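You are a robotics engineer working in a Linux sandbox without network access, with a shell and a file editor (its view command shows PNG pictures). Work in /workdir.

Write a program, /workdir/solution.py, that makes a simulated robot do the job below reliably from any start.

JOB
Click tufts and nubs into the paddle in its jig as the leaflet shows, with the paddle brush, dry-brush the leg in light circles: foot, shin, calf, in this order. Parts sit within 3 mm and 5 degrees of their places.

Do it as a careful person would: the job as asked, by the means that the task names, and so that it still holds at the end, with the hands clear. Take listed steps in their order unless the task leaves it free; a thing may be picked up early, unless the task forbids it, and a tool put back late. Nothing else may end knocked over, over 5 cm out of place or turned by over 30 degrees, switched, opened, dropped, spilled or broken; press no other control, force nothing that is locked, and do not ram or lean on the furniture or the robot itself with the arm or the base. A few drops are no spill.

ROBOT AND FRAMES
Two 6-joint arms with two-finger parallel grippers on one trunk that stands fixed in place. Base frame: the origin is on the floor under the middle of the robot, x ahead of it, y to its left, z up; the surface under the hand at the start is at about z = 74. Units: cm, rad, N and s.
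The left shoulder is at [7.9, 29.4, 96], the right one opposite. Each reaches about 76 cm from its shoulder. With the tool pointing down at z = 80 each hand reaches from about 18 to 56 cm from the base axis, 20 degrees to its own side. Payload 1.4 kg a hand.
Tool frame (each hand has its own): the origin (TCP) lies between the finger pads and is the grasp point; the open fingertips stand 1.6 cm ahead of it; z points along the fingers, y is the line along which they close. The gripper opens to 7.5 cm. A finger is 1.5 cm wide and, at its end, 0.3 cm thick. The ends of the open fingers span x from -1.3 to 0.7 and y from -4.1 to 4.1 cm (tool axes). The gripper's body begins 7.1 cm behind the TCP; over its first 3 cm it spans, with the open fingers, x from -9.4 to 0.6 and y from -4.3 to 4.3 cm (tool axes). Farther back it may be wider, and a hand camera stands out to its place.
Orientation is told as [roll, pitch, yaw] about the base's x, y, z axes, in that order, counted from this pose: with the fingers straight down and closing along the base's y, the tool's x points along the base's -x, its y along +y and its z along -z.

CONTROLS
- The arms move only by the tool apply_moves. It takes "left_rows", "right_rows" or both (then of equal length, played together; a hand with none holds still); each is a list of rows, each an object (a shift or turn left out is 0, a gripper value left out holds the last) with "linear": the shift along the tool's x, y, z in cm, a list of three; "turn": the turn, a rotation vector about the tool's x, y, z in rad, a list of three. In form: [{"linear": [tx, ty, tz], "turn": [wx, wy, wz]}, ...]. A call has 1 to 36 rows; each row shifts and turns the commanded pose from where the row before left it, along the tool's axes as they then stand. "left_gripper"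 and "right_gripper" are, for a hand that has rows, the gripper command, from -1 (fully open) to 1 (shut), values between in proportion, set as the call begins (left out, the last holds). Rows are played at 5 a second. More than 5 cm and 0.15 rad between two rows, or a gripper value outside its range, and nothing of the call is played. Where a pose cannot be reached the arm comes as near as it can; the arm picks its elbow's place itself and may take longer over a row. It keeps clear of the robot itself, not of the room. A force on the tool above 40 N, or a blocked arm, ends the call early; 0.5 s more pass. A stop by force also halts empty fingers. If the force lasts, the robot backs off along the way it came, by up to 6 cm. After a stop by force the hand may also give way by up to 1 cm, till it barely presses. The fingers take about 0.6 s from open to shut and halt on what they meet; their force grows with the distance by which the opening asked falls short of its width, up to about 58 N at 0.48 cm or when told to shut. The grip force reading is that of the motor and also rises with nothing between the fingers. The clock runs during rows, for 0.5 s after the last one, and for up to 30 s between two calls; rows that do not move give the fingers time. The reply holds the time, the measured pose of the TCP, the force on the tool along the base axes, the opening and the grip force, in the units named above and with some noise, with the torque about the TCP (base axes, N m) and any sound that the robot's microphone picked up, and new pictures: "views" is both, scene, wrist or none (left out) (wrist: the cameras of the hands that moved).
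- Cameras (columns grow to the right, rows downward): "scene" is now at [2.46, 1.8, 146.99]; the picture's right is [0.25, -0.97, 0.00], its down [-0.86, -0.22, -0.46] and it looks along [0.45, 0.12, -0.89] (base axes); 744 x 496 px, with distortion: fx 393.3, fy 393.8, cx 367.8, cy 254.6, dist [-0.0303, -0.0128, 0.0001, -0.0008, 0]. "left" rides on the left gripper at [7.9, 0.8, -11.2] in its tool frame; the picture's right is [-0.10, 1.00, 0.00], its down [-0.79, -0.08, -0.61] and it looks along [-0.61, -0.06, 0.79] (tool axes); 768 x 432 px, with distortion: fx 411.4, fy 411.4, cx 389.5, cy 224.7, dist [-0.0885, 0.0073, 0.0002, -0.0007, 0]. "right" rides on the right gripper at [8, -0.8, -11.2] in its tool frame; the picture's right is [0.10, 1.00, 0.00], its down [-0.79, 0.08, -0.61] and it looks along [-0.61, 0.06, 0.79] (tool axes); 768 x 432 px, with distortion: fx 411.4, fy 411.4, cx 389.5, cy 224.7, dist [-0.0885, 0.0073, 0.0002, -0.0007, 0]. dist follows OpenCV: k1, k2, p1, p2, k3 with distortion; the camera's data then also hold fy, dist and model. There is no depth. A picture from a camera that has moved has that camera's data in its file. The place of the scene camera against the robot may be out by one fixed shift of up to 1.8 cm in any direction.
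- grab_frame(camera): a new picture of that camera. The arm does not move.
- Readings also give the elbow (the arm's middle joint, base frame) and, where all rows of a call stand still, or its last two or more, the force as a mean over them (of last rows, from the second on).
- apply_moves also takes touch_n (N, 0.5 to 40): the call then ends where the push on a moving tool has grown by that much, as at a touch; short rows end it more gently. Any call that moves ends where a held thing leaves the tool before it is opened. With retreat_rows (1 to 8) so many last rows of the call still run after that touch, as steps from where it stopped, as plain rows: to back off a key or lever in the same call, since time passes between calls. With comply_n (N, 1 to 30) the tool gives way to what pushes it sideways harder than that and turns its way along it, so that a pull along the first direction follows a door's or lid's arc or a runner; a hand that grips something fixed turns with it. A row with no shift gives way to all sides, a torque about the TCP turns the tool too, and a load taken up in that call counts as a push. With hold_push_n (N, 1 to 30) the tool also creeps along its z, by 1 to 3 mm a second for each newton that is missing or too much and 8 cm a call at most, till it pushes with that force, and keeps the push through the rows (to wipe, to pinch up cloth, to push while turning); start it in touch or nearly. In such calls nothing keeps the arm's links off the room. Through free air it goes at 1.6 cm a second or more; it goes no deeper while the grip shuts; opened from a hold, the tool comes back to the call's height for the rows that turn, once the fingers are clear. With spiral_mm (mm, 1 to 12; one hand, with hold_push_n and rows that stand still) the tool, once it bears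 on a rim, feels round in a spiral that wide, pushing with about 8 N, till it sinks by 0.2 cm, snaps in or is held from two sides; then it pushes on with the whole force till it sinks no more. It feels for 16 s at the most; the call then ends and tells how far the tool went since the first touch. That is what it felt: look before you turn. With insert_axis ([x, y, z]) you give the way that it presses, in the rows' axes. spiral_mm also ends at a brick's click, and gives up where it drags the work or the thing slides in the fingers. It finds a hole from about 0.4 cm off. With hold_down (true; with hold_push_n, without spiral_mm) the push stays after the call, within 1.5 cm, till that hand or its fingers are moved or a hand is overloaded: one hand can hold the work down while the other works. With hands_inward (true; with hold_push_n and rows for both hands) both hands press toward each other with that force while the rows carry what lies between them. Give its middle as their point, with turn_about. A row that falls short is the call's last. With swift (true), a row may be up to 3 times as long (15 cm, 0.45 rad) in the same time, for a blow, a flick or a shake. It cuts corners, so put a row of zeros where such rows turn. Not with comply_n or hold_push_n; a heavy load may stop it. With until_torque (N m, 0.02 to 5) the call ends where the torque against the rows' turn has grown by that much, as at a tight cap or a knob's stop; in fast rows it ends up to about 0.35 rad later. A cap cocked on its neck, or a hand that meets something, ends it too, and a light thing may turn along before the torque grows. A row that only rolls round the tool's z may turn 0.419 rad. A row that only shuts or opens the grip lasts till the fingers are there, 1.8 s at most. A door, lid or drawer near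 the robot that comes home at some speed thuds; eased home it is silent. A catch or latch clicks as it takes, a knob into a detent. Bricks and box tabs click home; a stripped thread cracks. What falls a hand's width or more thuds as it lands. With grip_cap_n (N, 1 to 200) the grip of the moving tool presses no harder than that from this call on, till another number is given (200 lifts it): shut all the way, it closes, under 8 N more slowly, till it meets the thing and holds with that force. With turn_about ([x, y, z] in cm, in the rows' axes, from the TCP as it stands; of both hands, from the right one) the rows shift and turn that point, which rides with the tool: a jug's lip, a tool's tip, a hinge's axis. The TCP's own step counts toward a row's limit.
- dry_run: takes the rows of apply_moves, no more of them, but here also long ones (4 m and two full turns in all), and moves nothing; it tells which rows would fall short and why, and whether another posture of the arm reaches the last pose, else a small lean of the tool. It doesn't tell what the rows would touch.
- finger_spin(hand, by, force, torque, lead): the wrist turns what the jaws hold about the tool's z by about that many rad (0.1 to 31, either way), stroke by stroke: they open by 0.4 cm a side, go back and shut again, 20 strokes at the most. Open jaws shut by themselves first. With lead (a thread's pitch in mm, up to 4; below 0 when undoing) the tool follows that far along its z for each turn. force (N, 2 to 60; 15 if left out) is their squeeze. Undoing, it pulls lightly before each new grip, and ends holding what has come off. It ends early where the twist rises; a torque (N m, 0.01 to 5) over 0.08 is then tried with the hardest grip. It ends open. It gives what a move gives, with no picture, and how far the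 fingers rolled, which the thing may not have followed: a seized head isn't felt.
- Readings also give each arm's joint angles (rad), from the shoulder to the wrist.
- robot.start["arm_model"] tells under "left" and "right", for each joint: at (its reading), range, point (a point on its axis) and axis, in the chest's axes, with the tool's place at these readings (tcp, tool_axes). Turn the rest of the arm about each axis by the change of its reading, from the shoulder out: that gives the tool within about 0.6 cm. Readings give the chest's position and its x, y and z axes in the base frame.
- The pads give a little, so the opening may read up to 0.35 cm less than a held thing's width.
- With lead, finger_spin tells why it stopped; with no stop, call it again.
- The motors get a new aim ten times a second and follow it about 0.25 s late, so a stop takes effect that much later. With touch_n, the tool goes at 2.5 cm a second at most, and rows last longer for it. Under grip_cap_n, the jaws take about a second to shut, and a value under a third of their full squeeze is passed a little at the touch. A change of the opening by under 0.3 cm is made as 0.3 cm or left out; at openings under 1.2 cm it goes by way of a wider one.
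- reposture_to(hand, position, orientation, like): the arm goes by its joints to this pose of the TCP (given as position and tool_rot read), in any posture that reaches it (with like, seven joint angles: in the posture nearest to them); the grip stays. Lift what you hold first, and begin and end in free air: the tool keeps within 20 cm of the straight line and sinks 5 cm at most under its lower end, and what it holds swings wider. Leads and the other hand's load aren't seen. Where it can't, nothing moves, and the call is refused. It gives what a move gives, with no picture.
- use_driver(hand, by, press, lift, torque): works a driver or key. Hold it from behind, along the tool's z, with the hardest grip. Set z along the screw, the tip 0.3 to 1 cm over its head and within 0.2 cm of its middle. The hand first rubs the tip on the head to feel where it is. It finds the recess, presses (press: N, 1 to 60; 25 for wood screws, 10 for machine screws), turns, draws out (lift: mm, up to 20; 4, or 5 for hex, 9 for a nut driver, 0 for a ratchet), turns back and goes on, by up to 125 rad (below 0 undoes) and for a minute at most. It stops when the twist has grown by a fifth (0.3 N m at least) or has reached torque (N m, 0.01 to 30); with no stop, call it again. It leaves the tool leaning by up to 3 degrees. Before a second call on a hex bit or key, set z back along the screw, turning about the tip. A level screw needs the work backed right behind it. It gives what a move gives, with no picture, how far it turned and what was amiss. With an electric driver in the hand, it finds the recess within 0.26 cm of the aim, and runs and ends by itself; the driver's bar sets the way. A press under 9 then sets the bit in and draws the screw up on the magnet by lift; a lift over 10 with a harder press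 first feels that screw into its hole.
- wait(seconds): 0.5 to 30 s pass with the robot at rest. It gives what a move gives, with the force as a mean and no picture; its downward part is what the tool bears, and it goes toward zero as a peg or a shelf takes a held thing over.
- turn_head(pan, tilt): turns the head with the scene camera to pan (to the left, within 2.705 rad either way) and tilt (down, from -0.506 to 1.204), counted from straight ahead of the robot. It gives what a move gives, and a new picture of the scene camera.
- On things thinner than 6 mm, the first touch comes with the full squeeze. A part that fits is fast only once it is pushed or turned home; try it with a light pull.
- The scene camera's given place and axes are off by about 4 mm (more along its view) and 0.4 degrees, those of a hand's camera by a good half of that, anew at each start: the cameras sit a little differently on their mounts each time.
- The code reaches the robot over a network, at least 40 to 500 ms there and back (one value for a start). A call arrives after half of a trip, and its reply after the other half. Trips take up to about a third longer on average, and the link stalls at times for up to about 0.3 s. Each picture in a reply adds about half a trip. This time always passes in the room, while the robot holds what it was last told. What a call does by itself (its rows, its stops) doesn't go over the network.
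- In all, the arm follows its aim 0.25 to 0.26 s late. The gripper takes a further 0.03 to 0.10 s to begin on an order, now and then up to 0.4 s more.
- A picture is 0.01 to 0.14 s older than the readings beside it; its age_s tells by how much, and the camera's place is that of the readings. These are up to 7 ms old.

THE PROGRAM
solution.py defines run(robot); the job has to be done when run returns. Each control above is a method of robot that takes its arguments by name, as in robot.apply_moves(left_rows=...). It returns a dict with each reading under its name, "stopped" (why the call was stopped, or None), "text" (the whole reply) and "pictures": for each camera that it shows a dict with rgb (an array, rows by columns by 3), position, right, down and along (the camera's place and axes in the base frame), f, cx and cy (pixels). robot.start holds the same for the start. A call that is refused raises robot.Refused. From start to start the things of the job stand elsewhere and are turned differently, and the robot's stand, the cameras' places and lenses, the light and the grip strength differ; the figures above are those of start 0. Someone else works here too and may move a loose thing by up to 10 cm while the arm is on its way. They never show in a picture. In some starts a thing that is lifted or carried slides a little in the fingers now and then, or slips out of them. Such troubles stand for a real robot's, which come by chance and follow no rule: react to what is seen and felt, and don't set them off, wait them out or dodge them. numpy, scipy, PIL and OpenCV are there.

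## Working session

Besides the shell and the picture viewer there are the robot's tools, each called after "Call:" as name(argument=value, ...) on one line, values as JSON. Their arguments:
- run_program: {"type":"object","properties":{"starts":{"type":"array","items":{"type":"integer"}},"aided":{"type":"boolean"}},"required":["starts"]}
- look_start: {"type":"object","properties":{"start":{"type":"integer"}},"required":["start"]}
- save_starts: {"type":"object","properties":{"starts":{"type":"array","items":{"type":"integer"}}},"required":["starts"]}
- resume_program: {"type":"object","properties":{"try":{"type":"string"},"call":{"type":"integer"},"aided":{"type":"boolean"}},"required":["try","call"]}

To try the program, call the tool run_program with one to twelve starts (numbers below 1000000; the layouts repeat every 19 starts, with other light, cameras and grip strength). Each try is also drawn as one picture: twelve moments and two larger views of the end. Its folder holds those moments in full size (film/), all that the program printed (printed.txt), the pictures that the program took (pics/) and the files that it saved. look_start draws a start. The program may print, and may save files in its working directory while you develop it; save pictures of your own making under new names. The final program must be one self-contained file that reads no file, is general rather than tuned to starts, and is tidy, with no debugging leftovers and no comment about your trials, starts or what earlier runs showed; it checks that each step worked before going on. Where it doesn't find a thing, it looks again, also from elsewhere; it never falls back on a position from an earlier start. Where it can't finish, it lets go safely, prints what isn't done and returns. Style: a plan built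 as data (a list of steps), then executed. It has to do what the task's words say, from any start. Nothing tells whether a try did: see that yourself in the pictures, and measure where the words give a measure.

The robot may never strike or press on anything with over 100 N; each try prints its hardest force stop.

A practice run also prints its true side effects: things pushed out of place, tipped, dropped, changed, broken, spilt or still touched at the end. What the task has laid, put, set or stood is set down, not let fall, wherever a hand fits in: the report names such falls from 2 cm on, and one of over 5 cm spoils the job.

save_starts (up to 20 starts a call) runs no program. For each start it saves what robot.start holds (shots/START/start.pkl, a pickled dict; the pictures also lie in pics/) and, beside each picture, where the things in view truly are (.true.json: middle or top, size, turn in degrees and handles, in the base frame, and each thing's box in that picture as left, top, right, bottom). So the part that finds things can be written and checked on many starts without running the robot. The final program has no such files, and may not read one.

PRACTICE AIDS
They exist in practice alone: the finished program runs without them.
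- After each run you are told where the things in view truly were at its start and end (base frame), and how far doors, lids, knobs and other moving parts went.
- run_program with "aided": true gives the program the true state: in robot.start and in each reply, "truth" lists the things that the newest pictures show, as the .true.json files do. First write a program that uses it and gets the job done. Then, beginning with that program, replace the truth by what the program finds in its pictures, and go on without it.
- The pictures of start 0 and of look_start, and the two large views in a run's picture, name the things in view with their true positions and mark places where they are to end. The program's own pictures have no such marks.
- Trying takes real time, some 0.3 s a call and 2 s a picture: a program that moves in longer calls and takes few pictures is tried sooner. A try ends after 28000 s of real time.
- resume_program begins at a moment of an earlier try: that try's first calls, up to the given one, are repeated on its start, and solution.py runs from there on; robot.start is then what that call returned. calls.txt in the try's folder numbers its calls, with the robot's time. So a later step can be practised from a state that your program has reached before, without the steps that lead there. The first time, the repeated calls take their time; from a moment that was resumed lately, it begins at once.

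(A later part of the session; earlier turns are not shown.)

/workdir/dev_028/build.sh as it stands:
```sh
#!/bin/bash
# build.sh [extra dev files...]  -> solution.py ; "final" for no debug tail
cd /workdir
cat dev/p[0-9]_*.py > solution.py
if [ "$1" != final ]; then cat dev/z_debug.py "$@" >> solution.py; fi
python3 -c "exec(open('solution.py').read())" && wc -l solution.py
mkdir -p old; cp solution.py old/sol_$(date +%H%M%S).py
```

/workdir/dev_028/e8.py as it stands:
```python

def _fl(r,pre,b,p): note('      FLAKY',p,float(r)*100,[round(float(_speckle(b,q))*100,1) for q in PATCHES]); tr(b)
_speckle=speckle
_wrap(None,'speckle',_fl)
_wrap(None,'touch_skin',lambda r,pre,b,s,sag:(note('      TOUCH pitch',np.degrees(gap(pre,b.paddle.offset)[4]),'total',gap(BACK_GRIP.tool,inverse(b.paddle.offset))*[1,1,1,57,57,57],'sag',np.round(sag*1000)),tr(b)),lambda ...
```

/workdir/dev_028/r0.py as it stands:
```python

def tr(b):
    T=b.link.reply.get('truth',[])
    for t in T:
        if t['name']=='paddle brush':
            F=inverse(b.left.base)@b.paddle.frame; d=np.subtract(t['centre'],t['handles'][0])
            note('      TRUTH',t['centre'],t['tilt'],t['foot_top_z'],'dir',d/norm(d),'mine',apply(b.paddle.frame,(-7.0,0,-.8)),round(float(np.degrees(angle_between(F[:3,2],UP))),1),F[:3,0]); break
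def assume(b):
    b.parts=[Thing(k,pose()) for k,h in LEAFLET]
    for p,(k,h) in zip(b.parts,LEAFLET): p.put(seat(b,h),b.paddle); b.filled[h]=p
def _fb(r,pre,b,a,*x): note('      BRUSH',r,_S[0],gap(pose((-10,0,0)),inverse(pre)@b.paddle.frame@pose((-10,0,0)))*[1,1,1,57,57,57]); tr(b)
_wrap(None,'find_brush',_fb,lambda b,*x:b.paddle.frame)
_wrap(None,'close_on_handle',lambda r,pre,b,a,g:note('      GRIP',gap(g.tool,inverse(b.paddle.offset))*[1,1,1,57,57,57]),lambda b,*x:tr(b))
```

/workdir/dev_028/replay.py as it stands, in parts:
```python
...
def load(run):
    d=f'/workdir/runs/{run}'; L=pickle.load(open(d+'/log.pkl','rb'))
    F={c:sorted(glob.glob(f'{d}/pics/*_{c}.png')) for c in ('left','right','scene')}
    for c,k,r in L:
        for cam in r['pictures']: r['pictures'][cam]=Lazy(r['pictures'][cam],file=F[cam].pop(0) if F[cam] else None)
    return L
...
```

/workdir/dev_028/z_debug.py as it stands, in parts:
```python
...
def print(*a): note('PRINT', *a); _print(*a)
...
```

```bash
cd /workdir; cat dev/p2_vision.py; sed -n 1,84p dev/p1_geometry.py; sed -n 93,240p dev/p1_geometry.py
```

```text
# ---------------------------------------------------------------- fitting outlines to pictures

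CHANNELS = np.array([[0.25, 0.25, 0.25], [0.7, 0, -0.7], [0.45, -0.9, 0.45]], np.float32)
EDGE = 3.0    # the slope of colour, per pixel, from which an edge counts

# Samples of a model's visible outlines, with the change of colour expected across each.
Outline = namedtuple("Outline", "points pixels normals contrast trust owner")
# A fitted pose, the share of the outline that was found, that share by name, the count of samples.
Fit = namedtuple("Fit", "frame support by_name samples")
support = attrgetter("support")


class View:
    """A picture with its distortion taken out."""

    def __init__(self, picture):
        self.focal = np.array([picture["f"], picture.get("fy", picture["f"])])
        self.centre = np.array([picture["cx"], picture["cy"]])
        matrix = np.array([[self.focal[0], 0, self.centre[0]], [0, self.focal[1], self.centre[1]], [0, 0, 1]])
        self.rgb = cv2.undistort(np.ascontiguousarray(picture["rgb"], np.uint8), matrix,
                                 np.array(picture.get("dist", np.zeros(5)), float))
        self.size = np.array(self.rgb.shape[1::-1])
        axes = np.array([picture["right"], picture["down"], picture["along"]], float).T
        self.frame = pose(picture["position"], Rotation.from_matrix(axes).as_matrix())
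        self.colours = cv2.GaussianBlur(cv2.transform(self.rgb.astype(np.float32), CHANNELS), (0, 0), 0.9)

    def project(self, points):
        return points[..., :2] / points[..., 2:] * self.focal + self.centre

    def rays(self, pixels):
        flat = (np.asarray(pixels, float) - self.centre) / self.focal
        return np.concatenate([flat, np.ones(flat.shape[:-1] + (1,))], -1)

    def inside(self, pixels, margin=5):
        return np.all((pixels >= margin) & (pixels < self.size - margin), -1)

    def sample(self, pixels):
        return cv2.remap(self.colours, pixels.astype(np.float32), None, cv2.INTER_LINEAR,
                         borderMode=cv2.BORDER_REPLICATE)

    def paint(self, solids):
        """Paints solids (camera frame, hindmost first): who owns each pixel, and their hulls."""
        owners = np.full(self.rgb.shape[:2], len(solids), np.uint8)
        hulls = {}
        for index, solid in enumerate(solids):
            points = solid.points[solid.points[:, 2] > 1.5]
            if len(points) < 3:
                continue
            pixels = self.project(points)
            if np.any(pixels.max(0) < 0) or np.any(pixels.min(0) > self.size):
                continue
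            hull = cv2.convexHull(pixels.astype(np.float32), returnPoints=False)[:, 0]
            cv2.fillConvexPoly(owners, np.round(pixels[hull] * 8).astype(np.int32), index, shift=3)
            hulls[index] = points[np.r_[hull, hull[0]]]
        return owners, hulls

    def outline(self, solids, spacing, backdrop):
        owners, hulls = self.paint(solids)
        rows = [np.zeros((0, 6))]
        for index, corners in hulls.items():
            if not solids[index].trust:
                continue
            pixels = self.project(corners)
            sides = np.diff(pixels, axis=0)
            lengths = norm(sides, axis=1) + 1e-9
            along = np.r_[0, np.cumsum(lengths)]
            at = np.arange(0.5, along[-1], spacing / solids[index].trust ** 0.5)
            side = np.searchsorted(along, at) - 1
            share = ((at - along[side]) / lengths[side])[:, None]
            near, far = (1 - share) / corners[side, 2:], share / corners[side + 1, 2:]
            points = (near * corners[side] + far * corners[side + 1]) / (near + far)
            normals = sides[side, ::-1] * (1, -1) / lengths[side, None]
            rows.append(np.c_[points, normals, np.full(len(at), index)])
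        rows = np.vstack(rows)
        rows = rows[self.inside(self.project(rows[:, :3]))]
        points, normals, owner = rows[:, :3], rows[:, 3:5], rows[:, 5].astype(int)
        pixels = self.project(points)
        inner, outer, beyond = (owners[tuple(np.round(pixels + normals * step).astype(int).T[::-1])]
                                for step in (-2, 2, 4))
        colours = np.array([COLOUR[s.colour] for s in solids] + [COLOUR[backdrop]]) @ CHANNELS.T
        contrast = colours[outer] - colours[owner]
        strength = norm(contrast, axis=1)
        keep = (inner == owner) & (strength > 25)
        for other in (outer, beyond):
            keep &= (other < owner) | (other == len(solids))
        trust = np.array([s.trust for s in solids])[owner]
        return Outline(points[keep], pixels[keep], normals[keep],
                       contrast[keep] / strength[keep, None], trust[keep], owner[keep])

    def best_shift(self, outline, reach):
        """The shift in the picture that lays the outline on most edges."""
        pick = slice(None, None, 1 + len(outline.pixels) // 250)
        steps = np.arange(-reach, reach + 1, 3.0)
        shifts = np.stack(np.meshgrid(steps, steps), -1).reshape(-1, 2)
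        at, across = outline.pixels[pick, None] + shifts, 2.5 * outline.normals[pick, None]
        change = np.einsum("nsc,nc->ns", self.sample(at + across) - self.sample(at - across), outline.contrast[pick])
        score = outline.trust[pick] @ np.clip(change, -10, 35)
        return shifts[np.argmax(score * (1 - 0.1 * (norm(shifts, axis=1) / reach) ** 2))]

    def edges(self, outline, reach, shift=0):
        """The best edge on each sample's normal, and whether it is a clear one."""
        steps = np.arange(-reach - 2, reach + 3.0)
        start = outline.pixels + shift
        profile = np.einsum("nsc,nc->ns", self.sample(start[:, None] + outline.normals[:, None] * steps[:, None]),
                            outline.contrast)
        slope = (profile[:, 2:] - profile[:, :-2]) / 2
        before, here, after = slope[:, :-2], slope[:, 1:-1], slope[:, 2:]
        merit = np.where((here >= before) & (here > after), here, 0) / (1 + (steps[2:-2] / reach) ** 2)
        best = np.arange(len(start)), merit.argmax(1)
        bend = np.minimum(before[best] - 2 * here[best] + after[best], -1e-3)
        offset = steps[2:-2][best[1]] + np.clip(0.5 * (before[best] - after[best]) / bend, -1, 1)
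        return start + outline.normals * offset[:, None], (merit[best] > 0) & (here[best] > EDGE)

    def fit(self, solids, guess, freedom, reach=0, behind=(), front=(), spacing=4.0, backdrop="board"):
        """Fits a rigid model's pose (camera frame). The columns of freedom are the changes of
        the guess to be expected; behind and front are other solids, in the camera frame."""
        amounts = np.zeros(freedom.shape[1])
        frame = guess
        for stage, width in enumerate((7, 5, 3, 2)):
            scene = masking(behind) + placed(solids, frame) + masking(front)
            outline = self.outline(scene, spacing, backdrop)
            if len(outline.pixels) < 8:
                return Fit(guess, 0.0, {}, 0)
            shift = self.best_shift(outline, reach) if reach and stage == 0 else 0
            targets, clear = self.edges(outline, width, shift)
            own = apply(inverse(frame), outline.points)
            for scale in (50.0, width / 2, width / 3, width / 3)[min(stage, 1):]:
                points = apply(frame, own)
                misses = np.sum((targets - self.project(points)) * outline.normals, 1)
                sideways = outline.normals * self.focal / points[:, 2:]
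                pull = np.c_[sideways, -np.sum(sideways * points[:, :2], 1) / points[:, 2]]
                slopes = np.c_[pull, np.cross(points - frame[:3, 3], pull)] @ freedom
                weighted = slopes.T * (clear * outline.trust / (1 + (misses / scale) ** 2))
                amounts += np.linalg.solve(weighted @ slopes + np.eye(len(amounts)), weighted @ misses - amounts)
                frame = moved(guess, freedom @ amounts)
        found = clear & (np.abs(misses) < 1.5)
        names = [scene[index].name for index in outline.owner]
        by_name = {name: found[[other == name for other in names]].mean() for name in set(names)}
        return Fit(frame, float(np.average(found, weights=outline.trust)), by_name, len(found))


def leeway(shift, turn, axes=np.eye(3), lever=(0, 0, 0)):
    """Freedom for View.fit: shifts along and turns about the axes; lever leads from the
    turns' pivot to the model's origin."""
    turns = axes * turn
    return np.block([[axes * shift, np.cross(turns.T, lever).T], [np.zeros((3, 3)), turns]])


def far_first(solids, eye):
    return sorted(solids, key=lambda s: -norm(s.points.mean(0) - eye))


"""Assemble the paddle brush in its jig, dry-brush the practice leg, put the brush back.

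The arms' readings are off by degrees, so every fine move is guided by a hand camera:
outlines of a small 3D model are fitted to the picture. Lengths are in cm. The working
frame is the board's: origin under the middle of the jig, x toward the paddle's tip,
z the height above the floor.
"""
from collections import namedtuple
from contextlib import suppress
from itertools import product
from operator import attrgetter

import cv2
import numpy as np
from scipy.optimize import linear_sum_assignment
from scipy.spatial.transform import Rotation


class Failed(Exception):
    """A step could not be done."""


# ---------------------------------------------------------------- poses

UP = np.array([0.0, 0.0, 1.0])
TOOL_DOWN = np.diag([-1.0, 1.0, -1.0])
norm = np.linalg.norm


def rot(vector):
    return cv2.Rodrigues(np.array(vector, float))[0]


def rotvec(matrix):
    return Rotation.from_matrix(matrix).as_rotvec()


def pose(place=(0, 0, 0), axes=np.eye(3)):
    out = np.eye(4)
    out[:3, :3], out[:3, 3] = axes, place
    return out


def inverse(frame):
    return pose(-frame[:3, :3].T @ frame[:3, 3], frame[:3, :3].T)


def apply(frame, points):
    return np.asarray(points, float) @ frame[:3, :3].T + frame[:3, 3]


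def moved(frame, change):
    """The frame shifted by change[:3] and turned about its own origin by change[3:]."""
    return pose(frame[:3, 3] + change[:3], rot(change[3:]) @ frame[:3, :3])


def gap(start, goal):
    """The change with which moved() takes start to goal."""
    return np.r_[goal[:3, 3] - start[:3, 3], rotvec(goal[:3, :3] @ start[:3, :3].T)]


def raised(frame, height):
    return pose(UP * height) @ frame


def tool_axes(heading, tilt):
    """Fingers closing level, pointing down and leaning by tilt toward the heading."""
    return rot(UP * heading) @ rot([0, -tilt, 0]) @ TOOL_DOWN


def heading_of(vector):
    return float(np.arctan2(vector[1], vector[0]))


def angle_between(a, b):
    return float(np.arctan2(norm(np.cross(a, b)), np.dot(a, b)))


# ---------------------------------------------------------------- the things' shapes

TABLE_Z, BOARD_Z, PLATE_Z = 74.0, 75.4, 76.6  # tops of the table, of the board, of rack and jig
FACE_Z, SKIN_Z = 78.2, 79.17                  # tops of the paddle and of the leg
PEG = 0.7                                     # length of a part's peg
HEIGHT = {"nub": 2.6, "pale": 3.3, "dark": 3.3}
LEAFLET = (   # which part goes where, in the leaflet's order
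    [("nub", hole) for hole in ("middle far", "middle", "middle near")] + [("pale", "tip")]
    + [("dark", f"{pair} {side}") for pair in ("first", "third") for side in ("right", "left")]
    + [("pale", f"{pair} {side}") for pair in ("second", "fourth") for side in ("right", "left")])
SOCKETS = [(x, y) for x in (-14.3, -6.8, 0.7) for y in (-11.5, -17.0, -22.5, -28.0)]
IN_JIG = pose((0, 0, FACE_Z))                 # the paddle's frame lies on its face
COLOUR = {
    "wood": (215, 175, 115), "hole": (35, 25, 22), "plate": (115, 115, 113),
    "shade": (55, 57, 58), "board": (170, 190, 205), "brass": (165, 120, 35),
    "pale": (195, 175, 120), "dark": (60, 40, 35), "nub": (30, 125, 115), "finger": (45, 43, 40),
    "cord": (215, 190, 140), "card": (235, 230, 215), "skin": (165, 100, 65), "lit dark": (100, 70, 58),
}

# A convex piece: its corner points, its colour and how far its outline is trusted.
Solid = namedtuple("Solid", "name points colour trust")


def ring(x, y, z, rx, ry=None, count=28):
    turn = np.arange(count) * 2 * np.pi / count
    return np.c_[x + rx * np.cos(turn), y + (ry or rx) * np.sin(turn), np.full(count, z)]


def rounded(x0, x1, y0, y1, z, radius):
    """Points round a rectangle with rounded corners, also along its sides."""
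    xs, ys = np.linspace(x0 + radius, x1 - radius, 16), np.linspace(y0 + radius, y1 - radius, 16)
    corners = [ring(x, y, z, radius, count=16) for x in xs[[0, -1]] for y in ys[[0, -1]]]
    sides = [(x, y, z) for x in xs for y in (y0, y1)] + [(x, y, z) for x in (x0, x1) for y in ys]
    return np.vstack(corners + [sides])


def box(*spans):
    return np.array(list(product(*spans)), float)


def turned(*profile):
    return np.vstack([ring(0, 0, z, radius) for z, radius in profile])


def placed(solids, frame, name=None):
    return [s._replace(points=apply(frame, s.points), name=s.name if name is None else name) for s in solids]


def masking(solids):
    return [s._replace(trust=0) for s in solids]


def tuft_solids(kind):
    return [Solid("peg", turned((0, 0.42), (0.1, 0.5), (PEG, 0.5)), "brass", 1),
            Solid("ferrule", turned((PEG, 0.73), (1.4, 0.73)), "brass", 1),
            Solid("head", turned((1.4, 0.69), (3.25, 0.93)), kind, 0.4)]


PART = {   # a part's frame lies on the end of its peg
    "pale": tuft_solids("pale"), "dark": tuft_solids("dark"),
    "nub": [Solid("peg", turned((0, 0.42), (0.1, 0.5), (PEG, 0.5)), "nub", 1),
            Solid("head", turned((PEG, 0.69), (2.12, 0.69), (2.35, 0.54), (2.52, 0.37)), "nub", 1)],
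}
RACK, JIG, REST = (-16.78, 3.2, -30.75, -8.82), (-6.78, 7.18, -4.97, 4.97), (-19.85, -18.35, -2.25, 2.25)
PLANK = Solid("plank", box((-22.4, 8.5), (-33.4, 50.5), [BOARD_Z]), "board", 0)
BOARD = (
    [Solid("rack side", np.vstack([rounded(*RACK, z, 0.8) for z in (BOARD_Z, PLATE_Z - 0.1)]), "shade", 0),
     Solid("jig side", np.vstack([rounded(*JIG, z, 0.2) for z in (BOARD_Z, PLATE_Z - 0.1)]), "shade", 0),
     Solid("rest", np.vstack([rounded(*REST, z, 0.15) for z in (BOARD_Z, PLATE_Z - 0.05)]), "shade", 0.3),
     Solid("rack", rounded(*RACK, PLATE_Z - 0.12, 0.8), "plate", 0.4),
     Solid("jig", rounded(*JIG, PLATE_Z - 0.06, 0.2), "plate", 0.4)]
    + [Solid("socket", ring(x, y, PLATE_Z, 0.68), "shade", 0.7) for x, y in SOCKETS]
    + [Solid("pin", turned((PLATE_Z, 0.37), (77.44, 0.37)) + (x, y, 0), "brass", 0.7)
       for x in (-4.09, 4.09) for y in (-3.52, 3.52)])


def handle_piece(x0, x1, proud):
    """A length of the handle; bare wood has a rounded end, the cord stands proud of it."""
    return np.vstack([rounded(x0 + inset * (not proud), x1, inset - 1.2 - proud, 1.2 + proud - inset, z, 0.4)
                      for z, inset in ((proud, 0.3), (-0.35, 0), (-1.25, 0), (-1.6 - proud, 0.3))])


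def slab(*circles):
    """A flat piece of the leg, with a rounded edge, round some circles (x, y, radius)."""
    return np.vstack([ring(x, y, z, radius - inset, count=36) for x, y, radius in circles
                      for z, inset in ((-2.77, 0), (-1.6, 0.12), (-0.5, 0.71), (0, 1.8))])


PADDLE = (
    [Solid("handle", handle_piece(-20.15, -5, 0), "wood", 0.3), Solid("cord", handle_piece(-17.7, -8.6, 0.08), "cord", 0.2),
     Solid("paddle", np.vstack([ring(0.2, 0, z, 6.06 - inset, 3.96 - inset, 64)
                                for z, inset in ((0, 0.23), (-0.25, 0), (-1.3, 0), (-1.6, 0.3))]), "wood", 0.5)]
    + [Solid("hole", ring(x, y, 0, 0.64), "hole", 1) for x, y in HOLES.values()])
LEG = [   # the leg's frame lies over the middle of its card, level with the skin
    Solid("card", np.vstack([rounded(-10, 10, -20, 20, z, 0.1) for z in (-3.77, -2.77)]), "card", 0.5),
    Solid("foot", slab((-4.43, -16.01, 2.85), (7.09, -17.27, 1.85), (-2.88, -13.4, 3.3)), "skin", 1),
    Solid("shin", slab((-0.59, 5.05, 6.05), (-3.25, -12.77, 3.09)), "skin", 1),
    Solid("calf", slab((-0.6, 13.54, 5.77), (-0.59, 5.05, 6.05)), "skin", 1)]
PATCHES = {"foot": (-0.7, -15.6, 0), "shin": (-1.9, -3.8, 0), "calf": (-0.7, 9.6, 0)}


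def finger_solids(opening):
    """The gripper in its tool frame, from cross sections (z, back x, front x, thickness)."""
    sections = [(1.5, -0.57, 0.62, 0.28), (-1.41, -2.81, 0.68, 0.75), (-5.4, -5.6, 0.9, 2.7), (-9, -8, 0.9, 2.7)]
    solids = []
    for side in (-1, 1):
        for name, pieces, trust in (("fingertip", sections[:2], 1), ("finger", sections[1:], 0)):
            points = [(x, side * (opening / 2 + y), z) for z, back, front, thick in pieces
                      for x in (back, front) for y in (0, thick)]
            solids.append(Solid(name, np.array(points), "finger", trust))
    return solids + [Solid("body", box((-9, 1.2), (-4, 4), (-6.6, -9)), "finger", 0)]


def finger_flank(y):
    """A finger as seen from its side, with both ends masked: only its long edges are sure."""
    flank = np.array([(0.72, y, 1.6), (-0.5, y, 1.6), (-6.75, y, -4), (0.63, y, -4)])
    ends = box((-1.6, 1.6), [y], (-0.8, 3)), box((-9, 3), [y], (-3.4, -5))
    return [Solid("flank", flank, "finger", 1)] + [Solid("end", end, "finger", 0) for end in ends]


def hand_points(opening):
    """Points all over the fingers, the gripper's body and its camera, with a little to spare."""
    pieces = [(s.points - (s.points < 0) * (0.35, 0, 0))[:8] for s in finger_solids(opening)[:4]]
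    pieces += [box((-10.1, 1.2), (-4.8, 4.8), (-5.3, -11)), box((5.5, 10.5), (-3.4, 3.4), (-9.5, -13.5))]
    shares = np.linspace((0, 1), (1, 0), 11)
    return np.vstack(np.kron(np.kron(shares, shares), shares) @ pieces)
```

```bash
cd /workdir; dev/build.sh dev/r0.py dev/e8.py; cat dev/mock.py | head -70; cat dev/smoke.py; sed -n 1,60p dev/replay.py; python3 - <<'E'
import pickle,numpy as np
L=pickle.load(open('/workdir/runs/028_start117/log.pkl','rb'))
print(L[0][2]['arm_model']['left']['range'])
for n,(c,k,r) in enumerate(L):
    if n>150 and n<185: print(n,[s for s in k if 'rows' in s],np.round(r['left_joint angles'],2),np.round(r['right_joint angles'],2),r['left_opening'],r['right_opening'])
E
```

```text
1852 solution.py
"""kinematic dry run of the brush steps: no pictures; prints clearances. usage: mock.py cx cy"""
import sys; sys.path.insert(0,'/workdir/dev'); from replay import *
exec(open('/workdir/solution.py').read())
from scipy.spatial import cKDTree
class M:
    class Refused(Exception): pass
    def __init__(s): s.start=dict(load('010_start0')[0][2]); s.start.pop('truth',0); s.r=dict(s.start); s.rows=0
    def apply_moves(s,**k):
        side='left' if 'left_rows' in k else 'right'; a=getattr(b,side); T=a.read; o=b.other(a); keep=a.joints
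        if side+'_gripper' in k: s.r[side+'_opening']=max(3.75*(1-k[side+'_gripper']),2.34 if side=='left' else 1.5); b.link.reply[side+'_opening']=s.r[side+'_opening']
        lo=far=mg=hh=bh=99; xm=-99
        for row in k[side+'_rows']:
            T=T@moved(pose(),np.r_[row['linear'],row.get('turn',[0,0,0])]); a.joints=a.solve(T,a.joints)[0]
            P=np.vstack([x.points[::3] for x in b.brush_solids(UP*200)]); H=hand(a)
            mine=np.vstack([H,P]) if b.paddle.holder is a else H
            lo=min(lo,mine[:,2].min()); xm=max(xm,mine[:,0].max()); mg=min(mg,(a.joints-a.limits[:,0]).min(),(a.limits[:,1]-a.joints).min())
            hh=min(hh,cKDTree(hand(o)).query(H)[0].min())
            if b.paddle.holder: bh=min(bh,cKDTree(hand(b.other(b.paddle.holder))).query(P)[0].min())
        s.rows+=len(k[side+'_rows'])
        print('  %s rows %d low %.1f xmax %.1f margin %.2f hands %.1f brush-other %.1f'%(side,len(k[side+'_rows']),lo,xm,mg,hh,bh),a.joints)
        s.r[side+'_position']=T[:3,3]; s.r[side+'_tool_rot']=Rotation.from_matrix(T[:3,:3]@TOOL_DOWN).as_euler('xyz'); s.r[side+'_joint angles']=np.insert(a.joints,2,0); s.r['text']=''
        return dict(s.r)
def hand(a):
    P=[]; S=np.linspace((0,1),(1,0),11); K=np.kron(np.kron(S,S),S)
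    for s in (-1,1): P.append(K@np.array([(x,s*(a.opening/2+y),z) for z,bk,fr,t in ((1.5,-.57,.62,.28),(-5.6,-9.4,.9,2.7)) for x in (bk,fr) for y in (0,t)]))
    P+=[K@box((-9.4,1),(-4.3,4.3),(-6.6,-11)),K@box((6.5,9.8),(-2,2),(-13,-10))]
    return apply(a.frame,np.vstack(P))
b=Bench(M()); C=list(map(float,sys.argv[1:3]))
for a in b.arms: a.base=pose((-C[0],-C[1],0))
Bench.look=lambda *a:True; find_brush=look_at_leg=lambda *a:True
assume(b); b.leg=pose((-6.9,29,SKIN_Z))
for a in b.arms: park(b,a)
exec(sys.argv[3])
"""smoke.py RUN:upto ... : replays old logs through the current solution.py"""
import sys; sys.path.insert(0,'/workdir/dev')
from replay import *
for a in sys.argv[1:]:
    r,u=a.split(':'); t=time.time(); G,b=replay(r,int(u),'/workdir/solution.py')
    print(r,round(time.time()-t),[l.strip()[:70] for l in G['_OUT'] if not l.startswith('  ') or 'FOUND' in l][-7:])
"""load(run) -> log with pictures; replay(run, upto) -> (namespace, bench) state just after call #upto was processed (old code of that run)."""
import pickle, glob, json, numpy as np, sys, time
from PIL import Image
class Lazy(dict):
    def __missing__(s,k):
        if k!='rgb': raise KeyError(k)
        return np.array(Image.open(s['file']).convert('RGB'))
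def load(run):
    d=f'/workdir/runs/{run}'; L=pickle.load(open(d+'/log.pkl','rb'))
    F={c:sorted(glob.glob(f'{d}/pics/*_{c}.png')) for c in ('left','right','scene')}
    for c,k,r in L:
        for cam in r['pictures']: r['pictures'][cam]=Lazy(r['pictures'][cam],file=F[cam].pop(0) if F[cam] else None)
    return L
class Stop(BaseException): pass
class Replay:
    class Refused(Exception): pass
    def __init__(s,L,upto,hook=None): s.L,s.i,s.upto,s.start,s.hook=L,0,upto,L[0][2],hook
    def __getattr__(s,n):
        def f(**k):
            if s.hook: s.hook(s.i)
            if s.i>=min(s.upto,len(s.L)-1): raise Stop
            s.i+=1; return s.L[s.i][2]
        return f
def replay(run,upto=9999,code=None,hook=None):
    G={}; exec(compile(open(code or f'/workdir/runs/{run}/solution.py').read(),code or f'/workdir/runs/{run}/solution.py','exec'),G)
    R=Replay(load(run),upto,hook and (lambda i:hook(i,G)))
    try: G['run'](R); hook and hook(R.i,G)
    except Stop: pass
    return G,G['_B'][0]
def draw(G,b,solids=None,s=2,crop=(140,0,640,300)):
    import cv2
    v=b.view; scene=G['placed'](solids or sum(b.layers(),[]),G['inverse'](b.viewer.camera))
    o=v.outline(scene,4,'board'); t,c=v.edges(o,2)
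    im=cv2.resize(v.rgb,None,fx=s,fy=s,interpolation=cv2.INTER_CUBIC)
    for p,q,k in zip(o.pixels,t,c):
        cv2.circle(im,tuple(np.round((p+.5)*s-.5).astype(int).tolist()),1,(0,255,0) if k and np.linalg.norm(p-q)<1.5 else (255,0,0),-1)
    return im[int(crop[1]*s):int(crop[3]*s),int(crop[0]*s):int(crop[2]*s)][::-1,::-1]
def sheet(ims,cols=2,out='/workdir/v/a.png'):
    while len(ims)%cols: ims=ims+[ims[0]*0]
    Image.fromarray(np.vstack([np.hstack(ims[i:i+cols]) for i in range(0,len(ims),cols)])).save(out)
if __name__=='__main__':   # replay.py cols scale crop|full run:call,call ...
    cols,sc=int(sys.argv[1]),float(sys.argv[2]); crop=(0,0,768,432) if sys.argv[3]=='full' else tuple(map(int,sys.argv[3].split(','))); ims=[]
    for a in sys.argv[4:]:
        run,c=a.split(':'); c=list(map(int,c.split(',')))
        replay(run,max(c),hook=lambda i,G: i in c and ims.append(draw(G,G['_B'][0],None,sc,crop)))
    sheet(ims,cols)
[[-2.58309, 3.01942], [-1.53589, 2.05949], [0.0, 0.0], [0.03491, 3.05433], [-1.53589, 1.53589], [0.03491, 3.10669], [-2.05949, 2.05949]]
151 ['left_rows'] [0.34 0.26 0.   2.07 0.29 1.59 0.02] [-0.63  0.02  0.    1.78  1.23  1.57 -0.03] 2.13 7.49
152 ['left_rows'] [-0.62  0.02  0.    1.8   1.2   1.56 -0.  ] [-0.63  0.02  0.    1.78  1.23  1.57 -0.03] 2.13 7.49
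153 [] [-0.62  0.03  0.    1.8   1.22  1.56 -0.01] [-0.63  0.02  0.    1.78  1.23  1.57 -0.03] 2.13 7.49
154 ['left_rows'] [0.57 0.04 0.   2.34 0.44 1.77 0.52] [-0.63  0.02  0.    1.78  1.23  1.57 -0.03] 4.71 7.49
155 ['left_rows'] [0.56 0.19 0.   2.4  0.23 1.77 0.52] [-0.63  0.02  0.    1.78  1.23  1.57 -0.03] 4.71 7.49
156 ['left_rows'] [0.55 0.29 0.   2.44 0.08 1.77 0.51] [-0.63  0.02  0.    1.78  1.23  1.57 -0.03] 4.71 7.49
157 ['left_rows'] [0.55 0.29 0.   2.45 0.08 1.77 0.51] [-0.63  0.02  0.    1.78  1.23  1.57 -0.03] 2.36 7.49
158 ['left_rows'] [0.56 0.13 0.   2.37 0.32 1.77 0.51] [-0.63  0.02  0.    1.78  1.23  1.57 -0.03] 2.36 7.49
159 ['left_rows'] [ 0.46  0.03  0.    1.81  0.97  1.31 -0.01] [-0.63  0.02  0.    1.78  1.23  1.57 -0.03] 2.36 7.49
160 ['right_rows'] [ 0.46  0.03  0.    1.81  0.97  1.31 -0.01] [ 0.75  0.03  0.    2.51 -0.69  1.12 -1.64] 2.36 4.71
161 ['right_rows'] [ 0.46  0.03  0.    1.8   0.97  1.31 -0.01] [ 0.82  0.25  0.    2.31 -0.76  1.24 -1.59] 2.36 4.71
162 ['right_rows'] [ 0.46  0.03  0.    1.8   0.97  1.31 -0.01] [ 0.8   0.26  0.    2.33 -0.8   1.17 -1.58] 2.36 4.71
163 ['right_rows'] [ 0.46  0.03  0.    1.8   0.97  1.31 -0.01] [ 0.8   0.26  0.    2.33 -0.8   1.17 -1.57] 2.36 1.52
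164 ['left_rows'] [ 0.46  0.03  0.    1.8   0.97  1.3  -0.01] [ 0.8   0.26  0.    2.33 -0.8   1.17 -1.57] 4.75 1.52
165 ['left_rows'] [ 0.35 -0.33  0.    2.    1.15  1.27 -0.12] [ 0.8   0.26  0.    2.33 -0.8   1.17 -1.57] 4.75 1.52
166 ['right_rows'] [ 0.34 -0.33  0.    2.    1.15  1.26 -0.13] [ 0.78  0.29  0.    2.3  -0.98  1.46  0.18] 4.75 1.52
167 [] [ 0.34 -0.33  0.    2.    1.15  1.26 -0.13] [ 0.78  0.29  0.    2.3  -0.98  1.46  0.18] 4.75 1.52
168 ['left_rows'] [ 0.36  0.08  0.    1.59  0.91  1.21 -0.01] [ 0.78  0.29  0.    2.3  -0.98  1.46  0.19] 4.75 1.52
169 ['left_rows'] [0.42 0.25 0.   1.44 0.87 1.23 0.04] [ 0.78  0.29  0.    2.3  -0.98  1.46  0.19] 4.75 1.52
170 ['left_rows'] [0.41 0.25 0.   1.44 0.87 1.23 0.04] [ 0.78  0.29  0.    2.3  -0.98  1.46  0.19] 4.75 1.52
171 ['left_rows'] [0.41 0.25 0.   1.44 0.87 1.23 0.04] [ 0.78  0.29  0.    2.3  -0.98  1.46  0.19] 2.32 1.52
172 ['right_rows'] [0.41 0.25 0.   1.44 0.87 1.23 0.04] [ 0.78  0.29  0.    2.3  -0.98  1.46  0.19] 2.32 4.71
173 ['right_rows'] [0.41 0.25 0.   1.44 0.87 1.23 0.04] [ 0.62 -0.29  0.    2.68 -0.78  1.31  0.14] 2.32 4.71
174 ['right_rows'] [0.41 0.25 0.   1.43 0.87 1.23 0.04] [-0.62  0.01  0.    1.82  1.19  1.54 -0.02] 2.32 4.71
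175 ['left_rows'] [-0.72  0.22  0.    1.98  1.17  0.87  1.24] [-0.62  0.01  0.    1.81  1.21  1.56 -0.02] 2.32 4.71
176 ['left_rows'] [-0.56  0.11  0.    2.44  0.71  0.86  1.46] [-0.62  0.01  0.    1.81  1.21  1.56 -0.02] 2.32 4.71
177 ['left_rows'] [-0.81  0.58  0.    1.96  0.92  0.88  1.15] [-0.62  0.02  0.    1.81  1.21  1.56 -0.02] 2.32 4.71
178 ['left_rows'] [-0.81  0.6   0.    1.96  0.91  0.88  1.14] [-0.62  0.02  0.    1.81  1.21  1.56 -0.02] 2.32 4.71
179 ['left_rows'] [-0.81  0.61  0.    1.96  0.89  0.88  1.14] [-0.62  0.02  0.    1.81  1.21  1.56 -0.02] 2.32 4.71
180 ['left_rows'] [-0.81  0.63  0.    1.97  0.87  0.88  1.14] [-0.62  0.02  0.    1.81  1.21  1.56 -0.02] 2.32 4.71
181 ['left_rows'] [-0.81  0.64  0.    1.97  0.86  0.88  1.14] [-0.62  0.02  0.    1.81  1.21  1.56 -0.02] 2.32 4.71
182 ['left_rows'] [-0.81  0.66  0.    1.97  0.84  0.88  1.14] [-0.62  0.02  0.    1.81  1.21  1.56 -0.02] 2.32 4.71
183 ['left_rows'] [-0.81  0.67  0.    1.97  0.83  0.88  1.14] [-0.62  0.02  0.    1.81  1.21  1.56 -0.02] 2.32 4.71
184 ['left_rows'] [-0.81  0.68  0.    1.97  0.83  0.87  1.14] [-0.62  0.02  0.    1.81  1.21  1.56 -0.02] 2.32 4.71
```

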